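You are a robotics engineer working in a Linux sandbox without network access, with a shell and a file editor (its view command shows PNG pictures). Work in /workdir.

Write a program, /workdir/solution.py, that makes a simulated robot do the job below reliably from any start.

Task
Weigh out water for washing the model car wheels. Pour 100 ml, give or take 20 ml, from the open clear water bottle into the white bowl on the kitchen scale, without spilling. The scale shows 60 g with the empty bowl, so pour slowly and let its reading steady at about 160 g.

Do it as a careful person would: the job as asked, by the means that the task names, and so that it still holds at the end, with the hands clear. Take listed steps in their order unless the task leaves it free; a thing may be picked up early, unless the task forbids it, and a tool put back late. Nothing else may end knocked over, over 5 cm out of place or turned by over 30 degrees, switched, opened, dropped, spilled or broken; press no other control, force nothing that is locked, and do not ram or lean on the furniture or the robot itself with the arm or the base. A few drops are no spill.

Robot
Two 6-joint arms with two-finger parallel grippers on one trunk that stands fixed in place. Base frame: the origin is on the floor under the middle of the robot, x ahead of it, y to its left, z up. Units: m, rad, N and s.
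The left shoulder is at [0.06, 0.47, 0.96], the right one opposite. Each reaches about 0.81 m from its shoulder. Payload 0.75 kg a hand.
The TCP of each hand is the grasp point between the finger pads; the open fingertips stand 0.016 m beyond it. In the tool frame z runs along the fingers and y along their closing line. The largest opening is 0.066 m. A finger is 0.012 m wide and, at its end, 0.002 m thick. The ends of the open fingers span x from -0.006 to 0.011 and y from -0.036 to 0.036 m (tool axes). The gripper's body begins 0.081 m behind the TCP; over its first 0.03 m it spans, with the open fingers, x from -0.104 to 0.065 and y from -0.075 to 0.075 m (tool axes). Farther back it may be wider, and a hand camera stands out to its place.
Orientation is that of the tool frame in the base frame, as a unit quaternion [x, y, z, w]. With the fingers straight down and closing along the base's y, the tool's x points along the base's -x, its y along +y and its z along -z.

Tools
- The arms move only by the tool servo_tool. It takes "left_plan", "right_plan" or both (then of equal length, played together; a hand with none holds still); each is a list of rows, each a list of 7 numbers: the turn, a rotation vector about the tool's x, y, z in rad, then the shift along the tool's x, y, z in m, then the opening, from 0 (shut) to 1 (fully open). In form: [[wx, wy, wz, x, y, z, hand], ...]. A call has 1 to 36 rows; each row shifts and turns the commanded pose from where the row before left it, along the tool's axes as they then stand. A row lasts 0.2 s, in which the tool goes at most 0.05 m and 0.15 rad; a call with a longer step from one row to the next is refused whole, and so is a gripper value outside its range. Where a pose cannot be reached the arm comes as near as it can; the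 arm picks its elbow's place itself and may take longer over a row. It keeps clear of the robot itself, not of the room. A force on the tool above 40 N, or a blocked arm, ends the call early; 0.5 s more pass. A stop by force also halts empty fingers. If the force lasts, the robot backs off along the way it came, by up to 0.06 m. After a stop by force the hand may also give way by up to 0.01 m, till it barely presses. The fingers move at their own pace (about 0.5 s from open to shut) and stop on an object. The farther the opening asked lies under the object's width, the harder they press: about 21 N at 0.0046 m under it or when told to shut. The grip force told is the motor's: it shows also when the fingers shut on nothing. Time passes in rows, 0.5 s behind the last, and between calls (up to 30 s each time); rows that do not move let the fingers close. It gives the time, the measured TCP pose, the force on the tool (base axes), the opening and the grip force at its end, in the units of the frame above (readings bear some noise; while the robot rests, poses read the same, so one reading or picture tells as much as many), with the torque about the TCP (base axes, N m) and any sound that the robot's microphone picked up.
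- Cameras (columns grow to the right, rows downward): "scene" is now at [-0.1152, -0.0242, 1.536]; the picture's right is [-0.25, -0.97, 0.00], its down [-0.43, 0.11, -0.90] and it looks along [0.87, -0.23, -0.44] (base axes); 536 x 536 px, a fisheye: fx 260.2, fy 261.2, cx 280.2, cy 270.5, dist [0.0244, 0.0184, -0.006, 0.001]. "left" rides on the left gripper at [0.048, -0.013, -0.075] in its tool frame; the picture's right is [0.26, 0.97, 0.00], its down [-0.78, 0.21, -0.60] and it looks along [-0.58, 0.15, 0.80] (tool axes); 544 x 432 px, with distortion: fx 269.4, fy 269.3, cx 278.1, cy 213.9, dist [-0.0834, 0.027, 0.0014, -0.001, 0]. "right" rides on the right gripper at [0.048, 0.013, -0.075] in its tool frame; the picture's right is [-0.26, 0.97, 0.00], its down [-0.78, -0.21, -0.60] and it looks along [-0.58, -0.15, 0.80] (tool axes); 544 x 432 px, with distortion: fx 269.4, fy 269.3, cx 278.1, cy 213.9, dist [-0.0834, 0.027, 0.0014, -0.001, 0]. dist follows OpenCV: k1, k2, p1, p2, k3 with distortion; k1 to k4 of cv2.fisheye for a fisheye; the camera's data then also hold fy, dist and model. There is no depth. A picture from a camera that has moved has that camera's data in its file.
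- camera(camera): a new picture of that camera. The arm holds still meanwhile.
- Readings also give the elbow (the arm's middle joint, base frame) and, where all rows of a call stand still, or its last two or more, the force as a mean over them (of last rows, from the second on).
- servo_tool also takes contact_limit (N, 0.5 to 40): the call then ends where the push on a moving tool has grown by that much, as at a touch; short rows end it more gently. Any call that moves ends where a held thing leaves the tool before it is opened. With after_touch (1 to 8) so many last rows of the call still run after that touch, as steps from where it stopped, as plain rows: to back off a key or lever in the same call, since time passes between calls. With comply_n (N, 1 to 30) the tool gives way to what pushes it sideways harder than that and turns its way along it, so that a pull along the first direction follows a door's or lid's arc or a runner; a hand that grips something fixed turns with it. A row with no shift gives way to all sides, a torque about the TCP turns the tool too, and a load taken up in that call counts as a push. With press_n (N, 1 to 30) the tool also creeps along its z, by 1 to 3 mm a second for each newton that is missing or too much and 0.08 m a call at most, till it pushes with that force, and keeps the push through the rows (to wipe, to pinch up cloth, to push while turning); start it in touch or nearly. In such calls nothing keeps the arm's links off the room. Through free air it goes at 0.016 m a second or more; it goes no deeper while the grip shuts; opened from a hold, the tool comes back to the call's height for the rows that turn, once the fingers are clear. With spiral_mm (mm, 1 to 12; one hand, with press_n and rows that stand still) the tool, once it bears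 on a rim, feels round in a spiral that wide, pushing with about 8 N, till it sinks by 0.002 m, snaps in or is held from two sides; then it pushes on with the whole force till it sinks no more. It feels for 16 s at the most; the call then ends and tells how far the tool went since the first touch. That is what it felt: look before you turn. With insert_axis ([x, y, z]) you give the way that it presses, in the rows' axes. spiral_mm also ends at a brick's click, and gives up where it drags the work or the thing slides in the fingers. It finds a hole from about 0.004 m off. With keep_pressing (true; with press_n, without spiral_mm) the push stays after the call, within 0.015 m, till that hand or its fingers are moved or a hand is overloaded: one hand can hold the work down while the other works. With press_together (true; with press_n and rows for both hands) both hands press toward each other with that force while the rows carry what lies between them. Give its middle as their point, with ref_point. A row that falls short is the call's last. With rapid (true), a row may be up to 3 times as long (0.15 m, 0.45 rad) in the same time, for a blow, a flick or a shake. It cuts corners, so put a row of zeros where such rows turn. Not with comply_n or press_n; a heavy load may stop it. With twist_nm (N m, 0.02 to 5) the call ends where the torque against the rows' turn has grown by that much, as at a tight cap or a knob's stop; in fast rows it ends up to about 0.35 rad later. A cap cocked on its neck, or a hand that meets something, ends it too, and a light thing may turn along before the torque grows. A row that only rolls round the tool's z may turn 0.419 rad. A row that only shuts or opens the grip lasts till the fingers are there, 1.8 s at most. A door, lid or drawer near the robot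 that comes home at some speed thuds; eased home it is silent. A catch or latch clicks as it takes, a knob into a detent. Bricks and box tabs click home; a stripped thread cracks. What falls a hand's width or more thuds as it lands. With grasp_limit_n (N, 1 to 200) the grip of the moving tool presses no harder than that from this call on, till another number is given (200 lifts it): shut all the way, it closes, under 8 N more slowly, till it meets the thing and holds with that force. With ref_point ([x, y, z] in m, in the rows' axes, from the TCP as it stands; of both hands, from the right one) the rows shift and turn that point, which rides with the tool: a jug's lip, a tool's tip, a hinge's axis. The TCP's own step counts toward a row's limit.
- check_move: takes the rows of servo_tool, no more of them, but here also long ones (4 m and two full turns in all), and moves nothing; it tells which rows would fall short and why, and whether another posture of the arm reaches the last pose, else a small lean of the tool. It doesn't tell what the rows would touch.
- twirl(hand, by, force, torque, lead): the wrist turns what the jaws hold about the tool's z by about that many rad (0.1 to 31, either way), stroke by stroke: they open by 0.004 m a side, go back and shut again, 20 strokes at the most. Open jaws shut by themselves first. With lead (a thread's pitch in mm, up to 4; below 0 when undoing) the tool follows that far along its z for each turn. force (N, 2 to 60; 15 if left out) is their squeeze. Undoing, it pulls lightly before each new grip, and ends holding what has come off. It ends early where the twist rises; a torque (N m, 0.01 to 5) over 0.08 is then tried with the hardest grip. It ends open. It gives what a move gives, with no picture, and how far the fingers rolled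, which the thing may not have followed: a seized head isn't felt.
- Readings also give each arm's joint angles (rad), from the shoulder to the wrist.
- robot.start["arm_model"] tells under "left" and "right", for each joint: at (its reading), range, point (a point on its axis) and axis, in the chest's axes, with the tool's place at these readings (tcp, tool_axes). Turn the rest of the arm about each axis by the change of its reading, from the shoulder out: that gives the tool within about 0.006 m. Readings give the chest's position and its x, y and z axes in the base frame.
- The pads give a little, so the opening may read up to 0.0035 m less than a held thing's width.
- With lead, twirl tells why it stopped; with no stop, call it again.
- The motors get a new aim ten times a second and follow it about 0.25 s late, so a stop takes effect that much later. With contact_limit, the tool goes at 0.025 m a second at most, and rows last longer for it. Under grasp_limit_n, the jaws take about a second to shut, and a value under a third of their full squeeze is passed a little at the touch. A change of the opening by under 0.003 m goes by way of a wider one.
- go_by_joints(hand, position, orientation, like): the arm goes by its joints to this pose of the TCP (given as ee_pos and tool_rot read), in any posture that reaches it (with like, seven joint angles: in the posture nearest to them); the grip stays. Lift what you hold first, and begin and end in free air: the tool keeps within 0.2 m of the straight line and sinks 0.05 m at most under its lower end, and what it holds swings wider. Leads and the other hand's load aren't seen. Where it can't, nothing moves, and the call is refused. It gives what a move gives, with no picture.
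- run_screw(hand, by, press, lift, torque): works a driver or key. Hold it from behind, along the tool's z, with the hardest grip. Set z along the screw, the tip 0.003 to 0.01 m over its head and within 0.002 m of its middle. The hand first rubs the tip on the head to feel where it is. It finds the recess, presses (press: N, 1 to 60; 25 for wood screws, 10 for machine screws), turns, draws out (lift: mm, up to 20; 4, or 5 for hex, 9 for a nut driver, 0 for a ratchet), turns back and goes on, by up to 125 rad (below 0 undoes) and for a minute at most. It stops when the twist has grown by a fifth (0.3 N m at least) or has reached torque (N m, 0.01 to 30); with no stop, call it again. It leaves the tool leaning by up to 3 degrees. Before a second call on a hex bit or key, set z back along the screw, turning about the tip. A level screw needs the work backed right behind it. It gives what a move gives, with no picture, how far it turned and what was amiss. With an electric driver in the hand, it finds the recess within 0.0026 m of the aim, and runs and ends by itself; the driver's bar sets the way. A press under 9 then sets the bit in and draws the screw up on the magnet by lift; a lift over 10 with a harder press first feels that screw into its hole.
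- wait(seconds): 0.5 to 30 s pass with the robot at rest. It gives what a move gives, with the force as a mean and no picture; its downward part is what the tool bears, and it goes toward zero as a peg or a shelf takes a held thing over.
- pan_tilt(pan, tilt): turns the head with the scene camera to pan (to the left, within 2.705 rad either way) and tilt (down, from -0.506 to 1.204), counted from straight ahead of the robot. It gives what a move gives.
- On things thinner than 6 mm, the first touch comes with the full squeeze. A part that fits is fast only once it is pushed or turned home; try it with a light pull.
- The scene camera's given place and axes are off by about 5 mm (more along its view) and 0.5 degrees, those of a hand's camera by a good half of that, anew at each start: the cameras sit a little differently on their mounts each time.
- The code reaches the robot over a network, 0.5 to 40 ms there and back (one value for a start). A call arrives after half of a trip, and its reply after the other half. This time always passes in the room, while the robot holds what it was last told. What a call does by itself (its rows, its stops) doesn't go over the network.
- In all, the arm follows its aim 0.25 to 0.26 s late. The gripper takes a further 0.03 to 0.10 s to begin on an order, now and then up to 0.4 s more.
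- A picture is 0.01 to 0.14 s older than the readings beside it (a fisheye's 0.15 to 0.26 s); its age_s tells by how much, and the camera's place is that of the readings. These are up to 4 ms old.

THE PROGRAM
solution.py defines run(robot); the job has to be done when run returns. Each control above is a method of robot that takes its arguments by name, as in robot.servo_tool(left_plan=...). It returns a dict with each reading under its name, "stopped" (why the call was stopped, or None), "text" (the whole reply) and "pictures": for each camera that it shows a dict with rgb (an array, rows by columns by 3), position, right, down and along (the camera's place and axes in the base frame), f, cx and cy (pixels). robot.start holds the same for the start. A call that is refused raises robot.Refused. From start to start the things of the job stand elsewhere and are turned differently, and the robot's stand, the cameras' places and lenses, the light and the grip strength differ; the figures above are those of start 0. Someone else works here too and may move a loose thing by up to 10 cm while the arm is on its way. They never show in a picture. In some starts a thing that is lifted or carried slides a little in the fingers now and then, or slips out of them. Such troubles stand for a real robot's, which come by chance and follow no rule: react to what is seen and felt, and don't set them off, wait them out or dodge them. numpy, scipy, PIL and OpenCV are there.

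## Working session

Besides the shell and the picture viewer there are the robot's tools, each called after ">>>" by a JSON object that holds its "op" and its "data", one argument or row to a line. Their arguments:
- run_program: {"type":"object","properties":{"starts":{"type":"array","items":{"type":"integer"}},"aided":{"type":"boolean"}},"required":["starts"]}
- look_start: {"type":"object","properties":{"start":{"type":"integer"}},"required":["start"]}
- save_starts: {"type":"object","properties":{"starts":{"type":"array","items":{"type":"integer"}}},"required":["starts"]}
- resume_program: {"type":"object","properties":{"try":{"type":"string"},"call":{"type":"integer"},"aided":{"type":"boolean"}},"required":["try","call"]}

Start 0 reads:
t: 0.0
left_ee_pos: [0.2745, 0.0941, 1.0836]
left_tool_rot: [0.0, 1.0, 0.005, -0.003]
left_contact_force: [0.7, 0.5, -0.6]
left_wrist_torque: [-0.02, -0.02, -0.03]
left_opening: 0.0658
left_grip_force: 0.1
left_joint angles: [1.052, 0.278, 0.0, 1.121, 0.002, 1.756, 1.051]
left_elbow: [0.1265, 0.3485, 1.2312]
right_ee_pos: [0.2566, -0.1356, 1.1296]
right_tool_rot: [-0.001, 1.0, -0.004, -0.002]
right_contact_force: [-0.3, -0.8, -0.8]
right_wrist_torque: [0.04, -0.01, 0.0]
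right_opening: 0.0663
right_grip_force: 0.0
right_joint angles: [1.04, 0.14, 0.0, 1.159, -0.002, 1.854, 1.038]
right_elbow: [0.1114, -0.3817, 1.2494]
chest position: [-0.0, 0.0, 0.9601]
chest axes: [[1.0, 0.0, 0.0], [0.0, 1.0, 0.0], [0.0, 0.0, 1.0]]
head pan, tilt: [-0.258, 0.459]
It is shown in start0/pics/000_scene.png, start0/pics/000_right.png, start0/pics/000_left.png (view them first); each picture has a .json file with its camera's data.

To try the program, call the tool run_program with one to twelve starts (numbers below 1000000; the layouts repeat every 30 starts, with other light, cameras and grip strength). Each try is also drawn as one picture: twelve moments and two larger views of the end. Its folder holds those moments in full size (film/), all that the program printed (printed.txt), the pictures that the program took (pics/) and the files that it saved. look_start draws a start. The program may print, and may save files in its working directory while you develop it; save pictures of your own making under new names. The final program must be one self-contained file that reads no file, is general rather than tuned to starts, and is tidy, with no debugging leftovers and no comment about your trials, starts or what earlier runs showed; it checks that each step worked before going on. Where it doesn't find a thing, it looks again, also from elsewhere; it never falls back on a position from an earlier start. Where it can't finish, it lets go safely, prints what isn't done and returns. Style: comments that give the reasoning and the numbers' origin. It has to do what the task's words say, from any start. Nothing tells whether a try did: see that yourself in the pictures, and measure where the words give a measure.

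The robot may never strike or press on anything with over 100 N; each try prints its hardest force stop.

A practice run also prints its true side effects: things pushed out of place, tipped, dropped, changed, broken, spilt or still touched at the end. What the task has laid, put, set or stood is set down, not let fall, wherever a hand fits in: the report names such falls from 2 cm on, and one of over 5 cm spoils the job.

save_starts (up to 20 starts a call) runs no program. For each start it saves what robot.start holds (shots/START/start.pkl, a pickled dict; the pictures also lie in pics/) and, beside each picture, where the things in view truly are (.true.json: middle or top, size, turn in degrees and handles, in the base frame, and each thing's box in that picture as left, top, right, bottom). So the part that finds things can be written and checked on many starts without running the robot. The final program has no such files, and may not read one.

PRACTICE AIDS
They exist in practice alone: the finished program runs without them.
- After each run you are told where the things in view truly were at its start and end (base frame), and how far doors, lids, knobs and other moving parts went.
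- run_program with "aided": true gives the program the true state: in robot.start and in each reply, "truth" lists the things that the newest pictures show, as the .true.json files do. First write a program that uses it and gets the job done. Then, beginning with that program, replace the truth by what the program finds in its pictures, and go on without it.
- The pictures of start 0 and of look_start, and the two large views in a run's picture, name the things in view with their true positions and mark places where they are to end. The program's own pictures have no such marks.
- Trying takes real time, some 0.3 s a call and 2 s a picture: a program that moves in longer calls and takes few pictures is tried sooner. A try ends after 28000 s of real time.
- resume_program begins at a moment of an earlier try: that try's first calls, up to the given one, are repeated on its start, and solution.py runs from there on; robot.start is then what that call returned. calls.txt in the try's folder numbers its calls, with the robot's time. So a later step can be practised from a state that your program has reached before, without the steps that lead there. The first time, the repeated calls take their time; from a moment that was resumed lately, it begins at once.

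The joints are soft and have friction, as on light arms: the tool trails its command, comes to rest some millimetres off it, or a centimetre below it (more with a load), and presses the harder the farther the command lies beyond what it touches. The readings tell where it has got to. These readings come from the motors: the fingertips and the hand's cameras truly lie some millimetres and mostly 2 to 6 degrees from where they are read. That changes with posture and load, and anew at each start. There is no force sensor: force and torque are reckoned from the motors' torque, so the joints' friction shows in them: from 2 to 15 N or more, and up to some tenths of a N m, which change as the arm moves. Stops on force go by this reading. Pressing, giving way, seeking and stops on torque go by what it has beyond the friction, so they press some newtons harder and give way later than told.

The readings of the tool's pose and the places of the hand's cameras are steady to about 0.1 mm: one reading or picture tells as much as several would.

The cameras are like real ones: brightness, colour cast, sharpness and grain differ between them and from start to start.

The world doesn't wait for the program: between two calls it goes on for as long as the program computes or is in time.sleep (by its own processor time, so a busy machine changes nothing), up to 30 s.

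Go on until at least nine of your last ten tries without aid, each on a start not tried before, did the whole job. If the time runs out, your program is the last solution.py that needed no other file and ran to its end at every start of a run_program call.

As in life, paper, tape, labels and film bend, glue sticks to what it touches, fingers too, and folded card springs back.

```bash
cd /workdir; ls -laR . | head -60; for f in start0/pics/*.json; do echo $f; cat $f; echo; done; nproc; free -g; python3 -c "import cv2, numpy, scipy; print(cv2.__version__, numpy.__version__, scipy.__version__)"
```

```text
.:
total 16
drwxr-xr-x  4 agent agent 4096 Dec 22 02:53 .
drwxr-xr-x 22 root  root  4096 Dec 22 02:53 ..
drwxr-xr-x  2 agent agent 4096 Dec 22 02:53 pics
drwxr-xr-x  3 agent agent 4096 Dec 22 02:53 start0

./pics:
total 8
drwxr-xr-x 2 agent agent 4096 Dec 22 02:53 .
drwxr-xr-x 4 agent agent 4096 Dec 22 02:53 ..

./start0:
total 12
drwxr-xr-x 3 agent agent 4096 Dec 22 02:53 .
drwxr-xr-x 4 agent agent 4096 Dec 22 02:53 ..
drwxr-xr-x 2 agent agent 4096 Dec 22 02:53 pics

./start0/pics:
total 916
drwxr-xr-x 2 agent agent   4096 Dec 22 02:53 .
drwxr-xr-x 3 agent agent   4096 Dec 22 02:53 ..
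-rw-r--r-- 1 agent agent    273 Jan  1  1970 000_left.json
-rw-r--r-- 1 agent agent 281571 Jan  1  1970 000_left.png
-rw-r--r-- 1 agent agent    276 Jan  1  1970 000_right.json
-rw-r--r-- 1 agent agent 300238 Jan  1  1970 000_right.png
-rw-r--r-- 1 agent agent    273 Jan  1  1970 000_scene.json
-rw-r--r-- 1 agent agent 331117 Jan  1  1970 000_scene.png
start0/pics/000_left.json
{"position": [0.2266, 0.0799, 1.1586], "right": [-0.2566, 0.9664, 0.013], "down": [0.7795, 0.199, 0.5939], "along": [0.5714, 0.1625, -0.8044], "f": 269.4, "cx": 278.1, "cy": 213.9, "fy": 269.3, "dist": [-0.0834, 0.027, 0.0014, -0.001, 0], "model": "radial", "age_s": 0.094}
start0/pics/000_right.json
{"position": [0.2086, -0.1219, 1.2042], "right": [0.2541, 0.9671, -0.008], "down": [0.7777, -0.1994, 0.5961], "along": [0.575, -0.1577, -0.8028], "f": 269.4, "cx": 278.1, "cy": 213.9, "fy": 269.3, "dist": [-0.0834, 0.027, 0.0014, -0.001, 0], "model": "radial", "age_s": 0.095}
start0/pics/000_scene.json
{"position": [-0.1152, -0.0242, 1.536], "right": [-0.2549, -0.967, 0.0], "down": [-0.4279, 0.1128, -0.8968], "along": [0.8672, -0.2286, -0.4425], "f": 260.2, "cx": 280.2, "cy": 270.5, "fy": 261.2, "dist": [0.0244, 0.0184, -0.006, 0.001], "model": "fisheye", "age_s": 0.203}
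2
               total        used        free      shared  buff/cache   available
Mem:               3           0           3           0           0           3
Swap:              0           0           0
4.12.0 2.3.5 1.16.1
```

View /workdir/start0/pics/000_scene.png

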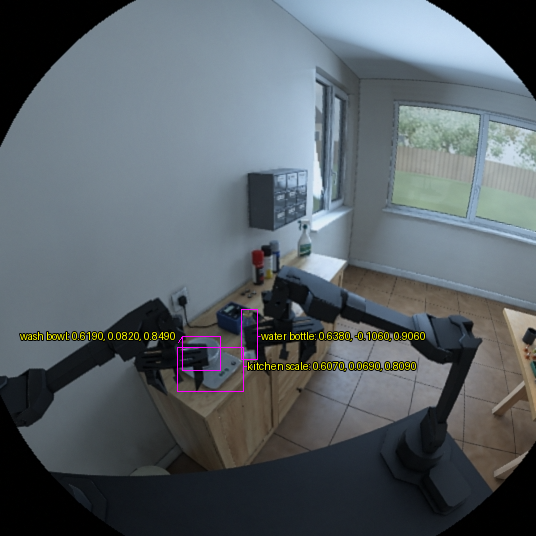

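View /workdir/start0/pics/000_right.png

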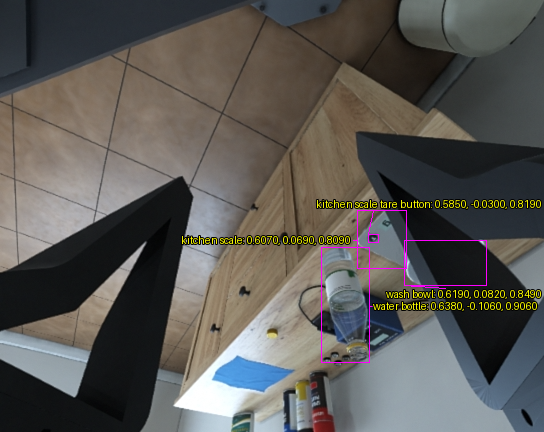

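View /workdir/start0/pics/000_left.png

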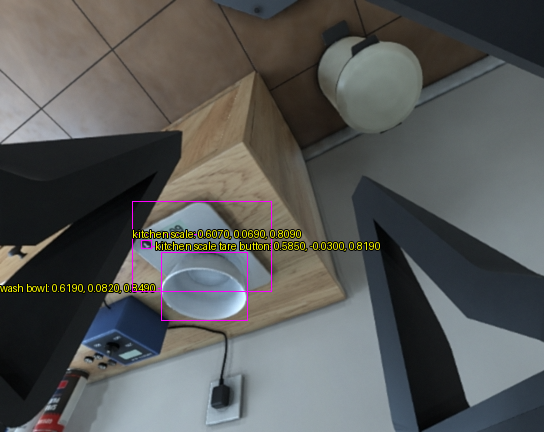

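>>> {"op": "save_starts", "data": {
  "starts": [0,1,2,3,4,5,6,7,8,9,10,11,12,13,14,15,16,17,18,19]
}}

```text
shots/0: start.pkl, pics/000_scene.true.json, pics/000_right.true.json, pics/000_left.true.json
shots/1: start.pkl, pics/000_scene.true.json, pics/000_right.true.json, pics/000_left.true.json
shots/2: start.pkl, pics/000_scene.true.json, pics/000_right.true.json, pics/000_left.true.json
shots/3: start.pkl, pics/000_scene.true.json, pics/000_right.true.json, pics/000_left.true.json
shots/4: start.pkl, pics/000_scene.true.json, pics/000_right.true.json, pics/000_left.true.json
shots/5: start.pkl, pics/000_scene.true.json, pics/000_right.true.json, pics/000_left.true.json
shots/6: start.pkl, pics/000_scene.true.json, pics/000_right.true.json, pics/000_left.true.json
shots/7: start.pkl, pics/000_scene.true.json, pics/000_right.true.json, pics/000_left.true.json
shots/8: start.pkl, pics/000_scene.true.json, pics/000_right.true.json, pics/000_left.true.json
shots/9: start.pkl, pics/000_scene.true.json, pics/000_right.true.json, pics/000_left.true.json
shots/10: start.pkl, pics/000_scene.true.json, pics/000_right.true.json, pics/000_left.true.json
shots/11: start.pkl, pics/000_scene.true.json, pics/000_right.true.json, pics/000_left.true.json
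shots/12: start.pkl, pics/000_scene.true.json, pics/000_right.true.json, pics/000_left.true.json
shots/13: start.pkl, pics/000_scene.true.json, pics/000_right.true.json, pics/000_left.true.json
shots/14: start.pkl, pics/000_scene.true.json, pics/000_right.true.json, pics/000_left.true.json
shots/15: start.pkl, pics/000_scene.true.json, pics/000_right.true.json, pics/000_left.true.json
shots/16: start.pkl, pics/000_scene.true.json, pics/000_right.true.json, pics/000_left.true.json
shots/17: start.pkl, pics/000_scene.true.json, pics/000_right.true.json, pics/000_left.true.json
shots/18: start.pkl, pics/000_scene.true.json, pics/000_right.true.json, pics/000_left.true.json
shots/19: start.pkl, pics/000_scene.true.json, pics/000_right.true.json, pics/000_left.true.json
```

>>> {"op": "save_starts", "data": {
  "starts": [20,21,22,23,24,25,26,27,28,29]
}}

```text
shots/20: start.pkl, pics/000_scene.true.json, pics/000_right.true.json, pics/000_left.true.json
shots/21: start.pkl, pics/000_scene.true.json, pics/000_right.true.json, pics/000_left.true.json
shots/22: start.pkl, pics/000_scene.true.json, pics/000_right.true.json, pics/000_left.true.json
shots/23: start.pkl, pics/000_scene.true.json, pics/000_right.true.json, pics/000_left.true.json
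shots/24: start.pkl, pics/000_scene.true.json, pics/000_right.true.json, pics/000_left.true.json
shots/25: start.pkl, pics/000_scene.true.json, pics/000_right.true.json, pics/000_left.true.json
shots/26: start.pkl, pics/000_scene.true.json, pics/000_right.true.json, pics/000_left.true.json
shots/27: start.pkl, pics/000_scene.true.json, pics/000_right.true.json, pics/000_left.true.json
shots/28: start.pkl, pics/000_scene.true.json, pics/000_right.true.json, pics/000_left.true.json
shots/29: start.pkl, pics/000_scene.true.json, pics/000_right.true.json, pics/000_left.true.json
```

```bash
cd /workdir; ls -R shots/0; cat shots/0/pics/*.true.json; python3 -c "
import pickle
s=pickle.load(open('shots/0/start.pkl','rb'))
for k,v in s.items():
    if k=='pictures':
        for c,p in v.items(): print(c,{a:(b if a!='rgb' else b.shape) for a,b in p.items()})
    else: print(k,':',v)
"
```

```text
shots/0:
pics
start.pkl

shots/0/pics:
000_left.json
000_left.png
000_left.true.json
000_right.json
000_right.png
000_right.true.json
000_scene.json
000_scene.png
000_scene.true.json
{"time_s": 0.0, "things": [{"name": "water bottle", "centre": [0.638, -0.106, 0.906], "size": [0.064, 0.064, 0.213], "yaw": 52.0, "tilt": 0, "foot_top_z": [0.8, 1.013]}, {"name": "wash bowl", "centre": [0.619, 0.082, 0.849], "size": [0.14, 0.136, 0.061], "yaw": -135.0, "tilt": 0, "foot_top_z": [0.818, 0.879], "box": [161, 252, 247, 320]}, {"name": "kitchen scale tare button", "centre": [0.585, -0.03, 0.819], "handles": [[0.585, -0.03, 0.821]], "moves": "slides", "axis": [0.0, 0.0, -1.0], "now": -0.0, "shut_open": [0.0, 0.002], "box": [141, 240, 151, 248]}, {"name": "kitchen scale", "centre": [0.607, 0.069, 0.809], "size": [0.17, 0.22, 0.018], "yaw": -45.0, "tilt": 0, "foot_top_z": [0.8, 0.818], "box": [132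, 201, 271, 291]}]}{"time_s": 0.0, "things": [{"name": "water bottle", "centre": [0.638, -0.106, 0.906], "size": [0.064, 0.064, 0.213], "yaw": 52.0, "tilt": 0, "foot_top_z": [0.8, 1.013], "box": [321, 247, 369, 362]}, {"name": "wash bowl", "centre": [0.619, 0.082, 0.849], "size": [0.14, 0.136, 0.061], "yaw": -135.0, "tilt": 0, "foot_top_z": [0.818, 0.879], "box": [404, 240, 486, 285]}, {"name": "kitchen scale tare button", "centre": [0.585, -0.03, 0.819], "handles": [[0.585, -0.03, 0.821]], "moves": "slides", "axis": [0.0, 0.0, -1.0], "now": -0.0, "shut_open": [0.0, 0.002], "box": [368, 234, 378, 242]}, {"name": "kitchen scale", "centre": [0.607, 0.069, 0.809], "size": [0.17, 0.22, 0.018], "yaw": -45.0, "tilt": 0, "foot_top_z": [0.8, 0.818], "box": [357, 210, 406, 268]}]}{"time_s": 0.0, "things": [{"name": "water bottle", "centre": [0.638, -0.106, 0.906], "size": [0.064, 0.064, 0.213], "yaw": 52.0, "tilt": 0, "foot_top_z": [0.8, 1.013], "box": [241, 309, 257, 359]}, {"name": "wash bowl", "centre": [0.619, 0.082, 0.849], "size": [0.14, 0.136, 0.061], "yaw": -135.0, "tilt": 0, "foot_top_z": [0.818, 0.879], "box": [182, 336, 220, 370]}, {"name": "kitchen scale tare button", "centre": [0.585, -0.03, 0.819], "handles": [[0.585, -0.03, 0.821]], "moves": "slides", "axis": [0.0, 0.0, -1.0], "now": -0.0, "shut_open": [0.0, 0.002]}, {"name": "kitchen scale", "centre": [0.607, 0.069, 0.809], "size": [0.17, 0.22, 0.018], "yaw": -45.0, "tilt": 0, "foot_top_z": [0.8, 0.818], "box": [177, 347, 243, 391]}]}stopped : None
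text : t: 0.0
left_ee_pos: [0.2745, 0.0941, 1.0836]
left_tool_rot: [0.0, 1.0, 0.005, -0.003]
left_contact_force: [0.7, 0.5, -0.6]
left_wrist_torque: [-0.02, -0.02, -0.03]
left_opening: 0.0658
left_grip_force: 0.1
left_joint angles: [1.052, 0.278, 0.0, 1.121, 0.002, 1.756, 1.051]
left_elbow: [0.1265, 0.3485, 1.2312]
right_ee_pos: [0.2566, -0.1356, 1.1296]
right_tool_rot: [-0.001, 1.0, -0.004, -0.002]
right_contact_force: [-0.3, -0.8, -0.8]
right_wrist_torque: [0.04, -0.01, 0.0]
right_opening: 0.0663
right_grip_force: 0.0
right_joint angles: [1.04, 0.14, 0.0, 1.159, -0.002, 1.854, 1.038]
right_elbow: [0.1114, -0.3817, 1.2494]
chest position: [-0.0, 0.0, 0.9601]
chest axes: [[1.0, 0.0, 0.0], [0.0, 1.0, 0.0], [0.0, 0.0, 1.0]]
head pan, tilt: [-0.258, 0.459]
t : 0.0
left_ee_pos : [0.2745, 0.0941, 1.0836]
left_tool_rot : [0.0, 1.0, 0.005, -0.003]
left_contact_force : [0.7, 0.5, -0.6]
left_wrist_torque : [-0.02, -0.02, -0.03]
left_opening : 0.0658
left_grip_force : 0.1
left_joint angles : [1.052, 0.278, 0.0, 1.121, 0.002, 1.756, 1.051]
left_elbow : [0.1265, 0.3485, 1.2312]
right_ee_pos : [0.2566, -0.1356, 1.1296]
right_tool_rot : [-0.001, 1.0, -0.004, -0.002]
right_contact_force : [-0.3, -0.8, -0.8]
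right_wrist_torque : [0.04, -0.01, 0.0]
right_opening : 0.0663
right_grip_force : 0.0
right_joint angles : [1.04, 0.14, 0.0, 1.159, -0.002, 1.854, 1.038]
right_elbow : [0.1114, -0.3817, 1.2494]
chest position : [-0.0, 0.0, 0.9601]
chest axes : [[1.0, 0.0, 0.0], [0.0, 1.0, 0.0], [0.0, 0.0, 1.0]]
head pan, tilt : [-0.258, 0.459]
scene {'position': array([-0.1152, -0.0242,  1.536 ]), 'right': array([-0.2549, -0.967 ,  0.    ]), 'down': array([-0.4279,  0.1128, -0.8968]), 'along': array([ 0.8672, -0.2286, -0.4425]), 'f': 260.2, 'cx': 280.2, 'cy': 270.5, 'fy': 261.2, 'dist': array([ 0.0244,  0.0184, -0.006 ,  0.001 ]), 'model': 'fisheye', 'age_s': 0.203, 'rgb': (536, 536, 3)}
right {'position': array([ 0.2086, -0.1219,  1.2042]), 'right': array([ 0.2541,  0.9671, -0.008 ]), 'down': array([ 0.7777, -0.1994,  0.5961]), 'along': array([ 0.575 , -0.1577, -0.8028]), 'f': 269.4, 'cx': 278.1, 'cy': 213.9, 'fy': 269.3, 'dist': array([-0.0834,  0.027 ,  0.0014, -0.001 ,  0.    ]), 'model': 'radial', 'age_s': 0.095, 'rgb': (432, 544, 3)}
left {'position': array([0.2266, 0.0799, 1.1586]), 'right': array([-0.2566,  0.9664,  0.013 ]), 'down': array([0.7795, 0.199 , 0.5939]), 'along': array([ 0.5714,  0.1625, -0.8044]), 'f': 269.4, 'cx': 278.1, 'cy': 213.9, 'fy': 269.3, 'dist': array([-0.0834,  0.027 ,  0.0014, -0.001 ,  0.    ]), 'model': 'radial', 'age_s': 0.094, 'rgb': (432, 544, 3)}
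arm_model : {'left': {'at': [1.05174, 0.27803, 0.0, 1.12068, 0.00209, 1.75563, 1.05139], 'range': [[-3.05433, 3.05433], [-1.81514, 1.22173], [0.0, 0.0], [0.03491, 3.10669], [-3.05433, 3.05433], [-1.8326, 2.19911], [-3.05433, 3.05433]], 'point': [[0.06, 0.47, -0.048], [0.06, 0.47, 0.0], [0.06, 0.47, 0.0], [0.1293, 0.3488, 0.2721], [0.227, 0.1777, 0.3064], [0.2759, 0.0921, 0.3235], [0.275, 0.0932, 0.2188]], 'axis': [[0.0, 0.0, -1.0], [0.8683, 0.496, 0.0], [0.0, 0.0, 0.0], [0.8683, 0.496, 0.0], [-0.4887, 0.8555, -0.1713], [0.8685, 0.4957, -0.0021], [0.0082, -0.01, 0.9999]], 'slides': [False, False, False, False, False, False, False], 'tcp': [0.2743, 0.0941, 0.1238], 'tool_axes': [[-1.0, -0.0001, 0.0074], [0.0, 1.0, 0.01], [-0.0074, 0.01, -0.9999]]}, 'right': {'at': [1.04057, 0.14015, 0.0, 1.1582, -0.00087, 1.85319, 1.03795], 'range': [[-3.05433, 3.05433], [-1.81514, 1.22173], [0.0, 0.0], [0.03491, 3.10669], [-3.05433, 3.05433], [-1.8326, 2.19911], [-3.05433, 3.05433]], 'point': [[0.06, -0.47, -0.0481], [0.06, -0.47, 0.0], [0.06, -0.47, 0.0], [0.111, -0.383, 0.2887], [0.2084, -0.2168, 0.3426], [0.2571, -0.1337, 0.3695], [0.2567, -0.1347, 0.2647]], 'axis': [[0.0, 0.0, 1.0], [-0.8627, 0.5058, 0.0], [0.0, 0.0, 0.0], [-0.8627, 0.5058, 0.0], [0.4871, 0.8309, 0.2691], [-0.8625, 0.506, -0.0009], [-0.0043, -0.0091, -1.0]], 'slides': [False, False, False, False, False, False, False], 'tcp': [0.2564, -0.1356, 0.1697], 'tool_axes': [[-1.0, -0.0016, 0.0035], [-0.0016, 1.0, -0.0091], [-0.0035, -0.0091, -1.0]]}}
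```

```bash
cd /workdir; cat > tab.py <<'E'
import json,pickle,glob,numpy as np
for i in range(30):
    T={}
    for c in ['scene','left','right']:
        for t in json.load(open(f'shots/{i}/pics/000_{c}.true.json'))['things']: T[t['name']]=t
    s=pickle.load(open(f'shots/{i}/start.pkl','rb'))
    b=T.get('water bottle');w=T.get('wash bowl');k=T.get('kitchen scale');u=T.get('kitchen scale tare button')
    f=lambda t:(t['centre'],t.get('size'),t.get('yaw')) if t else None
    print(i,'B',f(b),'W',f(w),'K',f(k), [n for n in T if n not in('water bottle','wash bowl','kitchen scale','kitchen scale tare button')], s['head pan, tilt'],s['chest position'])
E
python3 tab.py
python3 - <<'E'
import cv2,numpy as np
for k in range(0,30,6):
    ims=[cv2.imread(f'/workdir/shots/{i}/pics/000_scene.png') for i in range(k,k+6)]
    ims=[cv2.resize(i,(536,536)) for i in ims]
    cv2.imwrite(f'/workdir/pics/m{k}.png',np.vstack([np.hstack(ims[:3]),np.hstack(ims[3:])]))
E
```

```text
0 B ([0.638, -0.106, 0.906], [0.064, 0.064, 0.213], 52.0) W ([0.619, 0.082, 0.849], [0.14, 0.136, 0.061], -135.0) K ([0.607, 0.069, 0.809], [0.17, 0.22, 0.018], -45.0) [] [-0.258, 0.459] [-0.0, 0.0, 0.9601]
1 B ([0.646, -0.097, 0.906], [0.064, 0.064, 0.213], 133.0) W ([0.584, 0.047, 0.849], [0.14, 0.136, 0.061], -135.0) K ([0.571, 0.034, 0.809], [0.17, 0.22, 0.018], -45.0) [] [-0.422, 0.471] [-0.0, 0.0001, 0.9601]
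2 B ([0.64, -0.179, 0.906], [0.064, 0.064, 0.213], -41.0) W ([0.584, 0.047, 0.849], [0.14, 0.136, 0.061], -135.0) K ([0.571, 0.034, 0.809], [0.17, 0.22, 0.018], -45.0) [] [0.082, 0.353] [0.0, -0.0, 0.9601]
3 B ([0.664, -0.17, 0.906], [0.064, 0.064, 0.213], -53.0) W ([0.619, 0.011, 0.849], [0.14, 0.136, 0.061], -135.0) K ([0.607, -0.001, 0.809], [0.17, 0.22, 0.018], -45.0) [] [-0.503, 0.426] [0.0001, -0.0001, 0.9598]
4 B ([0.569, -0.173, 0.906], [0.064, 0.064, 0.213], 6.0) W ([0.549, 0.011, 0.849], [0.14, 0.136, 0.061], -135.0) K ([0.536, -0.001, 0.809], [0.17, 0.22, 0.018], -45.0) [] [-0.276, 0.394] [-0.0001, -0.0001, 0.9601]
5 B ([0.595, -0.148, 0.906], [0.064, 0.064, 0.213], -55.0) W ([0.584, 0.047, 0.849], [0.14, 0.136, 0.061], -135.0) K ([0.571, 0.034, 0.809], [0.17, 0.22, 0.018], -45.0) [] [-0.367, 0.628] [0.0001, -0.0, 0.9599]
6 B ([0.584, -0.184, 0.906], [0.064, 0.064, 0.213], 167.0) W ([0.549, 0.011, 0.849], [0.14, 0.136, 0.061], -135.0) K ([0.536, -0.001, 0.809], [0.17, 0.22, 0.018], -45.0) [] [0.347, 0.51] [-0.0, 0.0001, 0.96]
7 B ([0.663, -0.148, 0.906], [0.064, 0.064, 0.213], -177.0) W ([0.619, 0.011, 0.849], [0.14, 0.136, 0.061], -135.0) K ([0.607, -0.001, 0.809], [0.17, 0.22, 0.018], -45.0) [] [-0.52, 0.703] [-0.0002, -0.0, 0.9599]
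8 B ([0.617, -0.151, 0.906], [0.064, 0.064, 0.213], -114.0) W ([0.584, 0.047, 0.849], [0.14, 0.136, 0.061], -135.0) K ([0.571, 0.034, 0.809], [0.17, 0.22, 0.018], -45.0) [] [0.086, 0.443] [-0.0002, -0.0, 0.9602]
9 B ([0.667, -0.091, 0.906], [0.064, 0.064, 0.213], 43.0) W ([0.584, 0.047, 0.849], [0.14, 0.136, 0.061], -135.0) K ([0.571, 0.034, 0.809], [0.17, 0.22, 0.018], -45.0) [] [0.11, 1.061] [0.0001, 0.0002, 0.96]
10 B ([0.617, -0.192, 0.906], [0.064, 0.064, 0.213], -45.0) W ([0.549, 0.011, 0.849], [0.14, 0.136, 0.061], -135.0) K ([0.536, -0.001, 0.809], [0.17, 0.22, 0.018], -45.0) [] [0.045, 1.007] [-0.0002, 0.0001, 0.9599]
11 B ([0.666, -0.069, 0.906], [0.064, 0.064, 0.213], 113.0) W ([0.584, 0.047, 0.849], [0.14, 0.136, 0.061], -135.0) K ([0.571, 0.034, 0.809], [0.17, 0.22, 0.018], -45.0) [] [-0.284, 0.674] [-0.0001, -0.0, 0.9601]
12 B ([0.614, -0.13, 0.906], [0.064, 0.064, 0.213], 118.0) W ([0.549, 0.011, 0.849], [0.14, 0.136, 0.061], -135.0) K ([0.536, -0.001, 0.809], [0.17, 0.22, 0.018], -45.0) [] [-0.571, 0.754] [-0.0001, -0.0001, 0.96]
13 B ([0.593, -0.146, 0.906], [0.064, 0.064, 0.213], -125.0) W ([0.584, 0.047, 0.849], [0.14, 0.136, 0.061], -135.0) K ([0.571, 0.034, 0.809], [0.17, 0.22, 0.018], -45.0) [] [0.068, 0.443] [-0.0001, 0.0, 0.9601]
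14 B ([0.602, -0.119, 0.906], [0.064, 0.064, 0.213], -45.0) W ([0.549, 0.011, 0.849], [0.14, 0.136, 0.061], -135.0) K ([0.536, -0.001, 0.809], [0.17, 0.22, 0.018], -45.0) [] [0.288, 0.459] [-0.0, 0.0001, 0.9601]
15 B ([0.612, -0.166, 0.906], [0.064, 0.064, 0.213], 55.0) W ([0.584, 0.047, 0.849], [0.14, 0.136, 0.061], -135.0) K ([0.571, 0.034, 0.809], [0.17, 0.22, 0.018], -45.0) [] [0.002, 0.487] [-0.0001, 0.0, 0.9601]
16 B ([0.602, -0.144, 0.906], [0.064, 0.064, 0.213], -81.0) W ([0.584, 0.047, 0.849], [0.14, 0.136, 0.061], -135.0) K ([0.571, 0.034, 0.809], [0.17, 0.22, 0.018], -45.0) [] [-0.185, 0.469] [-0.0, -0.0, 0.96]
17 B ([0.633, -0.115, 0.906], [0.064, 0.064, 0.213], -43.0) W ([0.584, 0.047, 0.849], [0.14, 0.136, 0.061], -135.0) K ([0.571, 0.034, 0.809], [0.17, 0.22, 0.018], -45.0) [] [-0.34, 0.405] [-0.0001, -0.0001, 0.96]
18 B ([0.66, -0.085, 0.906], [0.064, 0.064, 0.213], -113.0) W ([0.619, 0.082, 0.849], [0.14, 0.136, 0.061], -135.0) K ([0.607, 0.069, 0.809], [0.17, 0.22, 0.018], -45.0) [] [-0.01, 1.065] [-0.0001, -0.0001, 0.9602]
19 B ([0.605, -0.134, 0.906], [0.064, 0.064, 0.213], 65.0) W ([0.584, 0.047, 0.849], [0.14, 0.136, 0.061], -135.0) K ([0.571, 0.034, 0.809], [0.17, 0.22, 0.018], -45.0) [] [0.131, 0.604] [-0.0002, 0.0, 0.9599]
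20 B ([0.611, -0.136, 0.906], [0.064, 0.064, 0.213], 82.0) W ([0.549, 0.011, 0.849], [0.14, 0.136, 0.061], -135.0) K ([0.536, -0.001, 0.809], [0.17, 0.22, 0.018], -45.0) [] [0.195, 0.489] [0.0001, 0.0001, 0.9599]
21 B ([0.666, -0.082, 0.906], [0.064, 0.064, 0.213], -29.0) W ([0.549, 0.011, 0.849], [0.14, 0.136, 0.061], -135.0) K ([0.536, -0.001, 0.809], [0.17, 0.22, 0.018], -45.0) [] [-0.326, 0.559] [-0.0, -0.0002, 0.9601]
22 B ([0.623, -0.169, 0.906], [0.064, 0.064, 0.213], -78.0) W ([0.584, 0.047, 0.849], [0.14, 0.136, 0.061], -135.0) K ([0.571, 0.034, 0.809], [0.17, 0.22, 0.018], -45.0) [] [-0.3, 0.981] [0.0001, -0.0002, 0.9598]
23 B ([0.644, -0.107, 0.906], [0.064, 0.064, 0.213], 151.0) W ([0.584, 0.047, 0.849], [0.14, 0.136, 0.061], -135.0) K ([0.571, 0.034, 0.809], [0.17, 0.22, 0.018], -45.0) [] [-0.33, 0.442] [0.0001, 0.0001, 0.96]
24 B ([0.634, -0.157, 0.906], [0.064, 0.064, 0.213], -84.0) W ([0.584, 0.047, 0.849], [0.14, 0.136, 0.061], -135.0) K ([0.571, 0.034, 0.809], [0.17, 0.22, 0.018], -45.0) [] [0.105, 0.967] [-0.0, -0.0002, 0.9599]
25 B ([0.579, -0.163, 0.906], [0.064, 0.064, 0.213], 30.0) W ([0.549, 0.011, 0.849], [0.14, 0.136, 0.061], -135.0) K ([0.536, -0.001, 0.809], [0.17, 0.22, 0.018], -45.0) [] [-0.328, 0.904] [-0.0002, 0.0002, 0.9598]
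26 B ([0.643, -0.091, 0.906], [0.064, 0.064, 0.213], 136.0) W ([0.619, 0.082, 0.849], [0.14, 0.136, 0.061], -135.0) K ([0.607, 0.069, 0.809], [0.17, 0.22, 0.018], -45.0) [] [0.344, 0.602] [-0.0001, 0.0001, 0.9599]
27 B ([0.554, -0.188, 0.906], [0.064, 0.064, 0.213], 112.0) W ([0.549, 0.011, 0.849], [0.14, 0.136, 0.061], -135.0) K ([0.536, -0.001, 0.809], [0.17, 0.22, 0.018], -45.0) [] [-0.141, 0.567] [-0.0, 0.0002, 0.96]
28 B ([0.602, -0.157, 0.906], [0.064, 0.064, 0.213], 4.0) W ([0.584, 0.047, 0.849], [0.14, 0.136, 0.061], -135.0) K ([0.571, 0.034, 0.809], [0.17, 0.22, 0.018], -45.0) [] [0.309, 0.623] [-0.0001, -0.0001, 0.9601]
29 B ([0.648, -0.101, 0.906], [0.064, 0.064, 0.213], -19.0) W ([0.584, 0.047, 0.849], [0.14, 0.136, 0.061], -135.0) K ([0.571, 0.034, 0.809], [0.17, 0.22, 0.018], -45.0) [] [-0.276, 0.806] [-0.0001, -0.0, 0.96]
```

View /workdir/pics/m0.png

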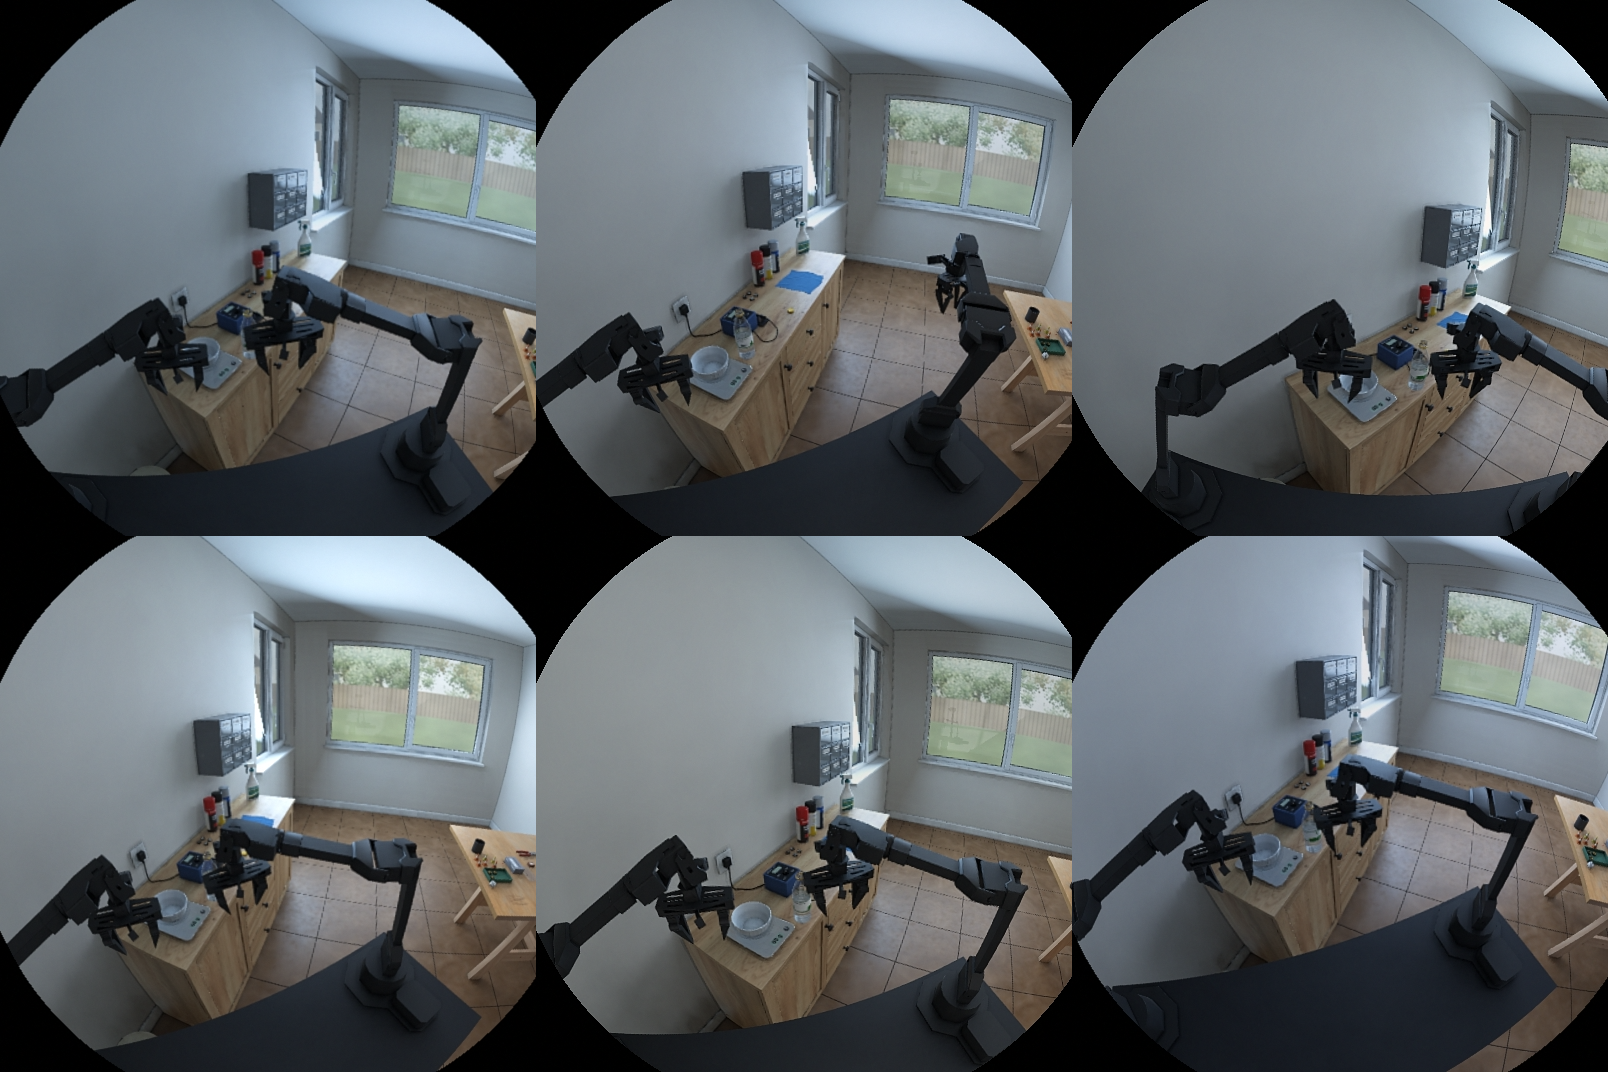

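```bash
cd /workdir; python3 - <<'E'
import cv2,numpy as np,json,pickle
out=[]
for i in range(30):
    s=pickle.load(open(f'shots/{i}/start.pkl','rb'))
    print(i,s['left_ee_pos'],s['left_tool_rot'],s['right_ee_pos'],s['right_tool_rot'],[ (c,p['rgb'].shape[:2],round(p['f'])) for c,p in s['pictures'].items()], s['pictures']['scene']['position'])
    for c in ['left','right']:
        for t in json.load(open(f'shots/{i}/pics/000_{c}.true.json'))['things']:
            if t['name']=='water bottle' and 'box' in t:
                l,tp,r,b=t['box']
                im=s['pictures'][c]['rgb'][:,:,::-1]
                cx,cy=(l+r)//2,(tp+b)//2
                crop=cv2.getRectSubPix(np.ascontiguousarray(im),(100,150),(cx,cy))
                out.append(cv2.resize(crop,None,fx=2.5,fy=2.5,interpolation=cv2.INTER_CUBIC)[::-1,::-1])
print(len(out))
out=out[:18]
cv2.imwrite('pics/b.png',np.vstack([np.hstack(out[k:k+6]) for k in (0,6,12)]))
E
```

```text
0 [0.2745, 0.0941, 1.0836] [0.0, 1.0, 0.005, -0.003] [0.2566, -0.1356, 1.1296] [-0.001, 1.0, -0.004, -0.002] [('scene', (536, 536), 260), ('right', (432, 544), 269), ('left', (432, 544), 269)] [-0.1152 -0.0242  1.536 ]
1 [0.2637, 0.1221, 1.0842] [0.0, 1.0, 0.005, -0.002] [0.2491, -0.66, 1.1151] [0.001, 1.0, 0.01, -0.01] [('scene', (536, 536), 260), ('right', (432, 544), 269), ('left', (432, 544), 269)] [-0.1206 -0.0388  1.5347]
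2 [0.2799, 0.0775, 1.1168] [0.0, 1.0, 0.006, -0.003] [0.2969, -0.1937, 1.1163] [0.0, 1.0, -0.003, -0.003] [('scene', (536, 536), 260), ('right', (432, 544), 269), ('left', (432, 544), 269)] [-0.1109  0.0078  1.5461]
3 [0.2799, 0.0766, 1.0834] [0.0, 1.0, 0.005, -0.003] [0.3088, -0.1741, 1.0853] [0.0, 1.0, -0.003, -0.003] [('scene', (536, 536), 260), ('right', (432, 544), 269), ('left', (432, 544), 269)] [-0.1233 -0.0461  1.5391]
4 [0.2746, 0.0943, 1.1202] [0.0, 1.0, 0.005, -0.003] [0.2959, -0.195, 1.1057] [-0.001, 1.0, -0.004, -0.002] [('scene', (536, 536), 260), ('right', (432, 544), 269), ('left', (432, 544), 269)] [-0.1146 -0.0262  1.5421]
5 [0.2742, 0.0936, 1.0836] [0.001, 1.0, 0.005, -0.003] [0.3026, -0.184, 1.0846] [-0.001, 1.0, -0.004, -0.003] [('scene', (536, 536), 260), ('right', (432, 544), 269), ('left', (432, 544), 269)] [-0.1226 -0.0323  1.5203]
6 [0.2805, 0.0732, 1.0828] [0.001, 1.0, 0.006, -0.003] [0.2956, -0.1957, 1.1399] [-0.001, 1.0, -0.004, -0.004] [('scene', (536, 536), 260), ('right', (432, 544), 269), ('left', (432, 544), 269)] [-0.1188  0.0319  1.5311]
7 [0.2751, 0.0932, 1.0835] [0.001, 1.0, 0.005, -0.002] [0.3025, -0.1841, 1.0845] [-0.001, 1.0, -0.004, -0.004] [('scene', (536, 536), 260), ('right', (432, 544), 269), ('left', (432, 544), 269)] [-0.1311 -0.0435  1.5135]
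8 [0.2826, 0.064, 1.0834] [0.001, 1.0, 0.005, -0.004] [0.305, -0.7404, 1.0738] [0.0, 1.0, 0.013, -0.012] [('scene', (536, 536), 260), ('right', (432, 544), 269), ('left', (432, 544), 269)] [-0.1121  0.0081  1.5374]
9 [0.2598, 0.1298, 1.1117] [0.0, 1.0, 0.004, -0.003] [0.267, -0.1131, 1.0845] [0.0, 1.0, -0.003, -0.002] [('scene', (536, 536), 260), ('right', (432, 544), 269), ('left', (432, 544), 269)] [-0.14    0.0074  1.4856]
10 [0.2851, 0.0552, 1.0837] [0.0, 1.0, 0.005, -0.002] [0.2265, -0.6802, 1.1115] [0.001, 1.0, 0.011, -0.009] [('scene', (536, 536), 260), ('right', (432, 544), 269), ('left', (432, 544), 269)] [-0.136   0.0031  1.4893]
11 [0.2763, 0.0894, 1.0835] [0.0, 1.0, 0.005, -0.003] [0.2617, -0.1253, 1.0846] [-0.001, 1.0, -0.005, -0.003] [('scene', (536, 536), 260), ('right', (432, 544), 269), ('left', (432, 544), 269)] [-0.1218 -0.0249  1.5162]
12 [0.2801, 0.0757, 1.0838] [0.0, 1.0, 0.005, -0.003] [0.3126, -0.1663, 1.1238] [-0.001, 1.0, -0.004, -0.004] [('scene', (536, 536), 260), ('right', (432, 544), 269), ('left', (432, 544), 269)] [-0.1352 -0.0461  1.5092]
13 [0.2806, 0.0738, 1.083] [0.0, 1.0, 0.006, -0.003] [0.3126, -0.1672, 1.085] [0.0, 1.0, -0.003, -0.004] [('scene', (536, 536), 260), ('right', (432, 544), 269), ('left', (432, 544), 269)] [-0.112   0.0065  1.5374]
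14 [0.272, 0.1003, 1.0842] [0.0, 1.0, 0.003, -0.002] [0.3114, -0.1694, 1.1153] [-0.001, 1.0, -0.005, -0.003] [('scene', (536, 536), 260), ('right', (432, 544), 269), ('left', (432, 544), 269)] [-0.1159  0.0269  1.536 ]
15 [0.2719, 0.1013, 1.0836] [0.0, 1.0, 0.006, -0.004] [0.3012, -0.7439, 1.0703] [0.001, 1.0, 0.013, -0.013] [('scene', (536, 536), 260), ('right', (432, 544), 269), ('left', (432, 544), 269)] [-1.1270e-01  3.0000e-04  1.5334e+00]
16 [0.2757, 0.0901, 1.0843] [0.001, 1.0, 0.004, -0.004] [0.307, -0.7396, 1.0956] [0.0, 1.0, 0.013, -0.012] [('scene', (536, 536), 260), ('right', (432, 544), 269), ('left', (432, 544), 269)] [-0.1139 -0.0175  1.535 ]
17 [0.2735, 0.0968, 1.0829] [0.0, 1.0, 0.007, -0.003] [0.2629, -0.123, 1.0841] [0.0, 1.0, -0.005, -0.003] [('scene', (536, 536), 260), ('right', (432, 544), 269), ('left', (432, 544), 269)] [-0.1166 -0.032   1.541 ]
18 [0.2718, 0.1023, 1.1047] [0.0, 1.0, 0.004, -0.003] [0.2728, -0.0992, 1.0842] [-0.001, 1.0, -0.005, -0.003] [('scene', (536, 536), 260), ('right', (432, 544), 269), ('left', (432, 544), 269)] [-1.3980e-01 -7.0000e-04  1.4853e+00]
19 [0.2774, 0.0857, 1.0831] [0.0, 1.0, 0.006, -0.003] [0.3082, -0.1747, 1.0842] [0.0, 1.0, -0.004, -0.003] [('scene', (536, 536), 260), ('right', (432, 544), 269), ('left', (432, 544), 269)] [-0.1166  0.012   1.5224]
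20 [0.271, 0.1033, 1.084] [0.0, 1.0, 0.004, -0.003] [0.2996, -0.7455, 1.0711] [0.0, 1.0, 0.013, -0.012] [('scene', (536, 536), 260), ('right', (432, 544), 269), ('left', (432, 544), 269)] [-0.1144  0.0183  1.5332]
21 [0.2757, 0.0902, 1.0838] [0.001, 1.0, 0.005, -0.004] [0.3111, -0.1699, 1.0853] [0.0, 1.0, -0.004, -0.003] [('scene', (536, 536), 260), ('right', (432, 544), 269), ('left', (432, 544), 269)] [-0.1193 -0.0298  1.5267]
22 [0.2799, 0.0771, 1.1178] [0.001, 1.0, 0.006, -0.003] [0.3491, -0.2303, 1.0841] [0.0, 1.0, -0.003, -0.005] [('scene', (536, 536), 260), ('right', (432, 544), 269), ('left', (432, 544), 269)] [-0.1374 -0.0216  1.4912]
23 [0.2783, 0.0827, 1.0835] [0.001, 1.0, 0.005, -0.003] [0.3109, -0.1699, 1.0852] [-0.001, 1.0, -0.002, -0.003] [('scene', (536, 536), 260), ('right', (432, 544), 269), ('left', (432, 544), 269)] [-0.1169 -0.0309  1.5376]
24 [0.2798, 0.0776, 1.0835] [0.001, 1.0, 0.005, -0.003] [0.351, -0.2273, 1.0849] [-0.002, 1.0, -0.004, -0.003] [('scene', (536, 536), 260), ('right', (432, 544), 269), ('left', (432, 544), 269)] [-0.1322  0.0078  1.4902]
25 [0.2853, 0.0546, 1.083] [0.0, 1.0, 0.005, -0.003] [0.2936, -0.1986, 1.1115] [0.0, 1.0, -0.005, -0.004] [('scene', (536, 536), 260), ('right', (432, 544), 269), ('left', (432, 544), 269)] [-0.1337 -0.0249  1.4969]
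26 [0.268, 0.1112, 1.0838] [0.001, 1.0, 0.005, -0.004] [0.2656, -0.1173, 1.0838] [-0.001, 1.0, -0.006, -0.003] [('scene', (536, 536), 260), ('right', (432, 544), 269), ('left', (432, 544), 269)] [-0.1211  0.0307  1.5227]
27 [0.2799, 0.0767, 1.083] [0.001, 1.0, 0.006, -0.004] [0.3016, -0.187, 1.085] [0.0, 1.0, -0.004, -0.003] [('scene', (536, 536), 260), ('right', (432, 544), 269), ('left', (432, 544), 269)] [-0.1155 -0.0129  1.5258]
28 [0.2696, 0.1081, 1.084] [0.0, 1.0, 0.005, -0.003] [0.3037, -0.7412, 1.0758] [0.0, 1.0, 0.014, -0.011] [('scene', (536, 536), 260), ('right', (432, 544), 269), ('left', (432, 544), 269)] [-0.1207  0.0276  1.5207]
29 [0.2783, 0.0842, 1.1165] [0.001, 1.0, 0.005, -0.002] [0.3095, -0.1722, 1.11] [0.0, 1.0, -0.004, -0.003] [('scene', (536, 536), 260), ('right', (432, 544), 269), ('left', (432, 544), 269)] [-0.1273 -0.0226  1.5048]
40
```

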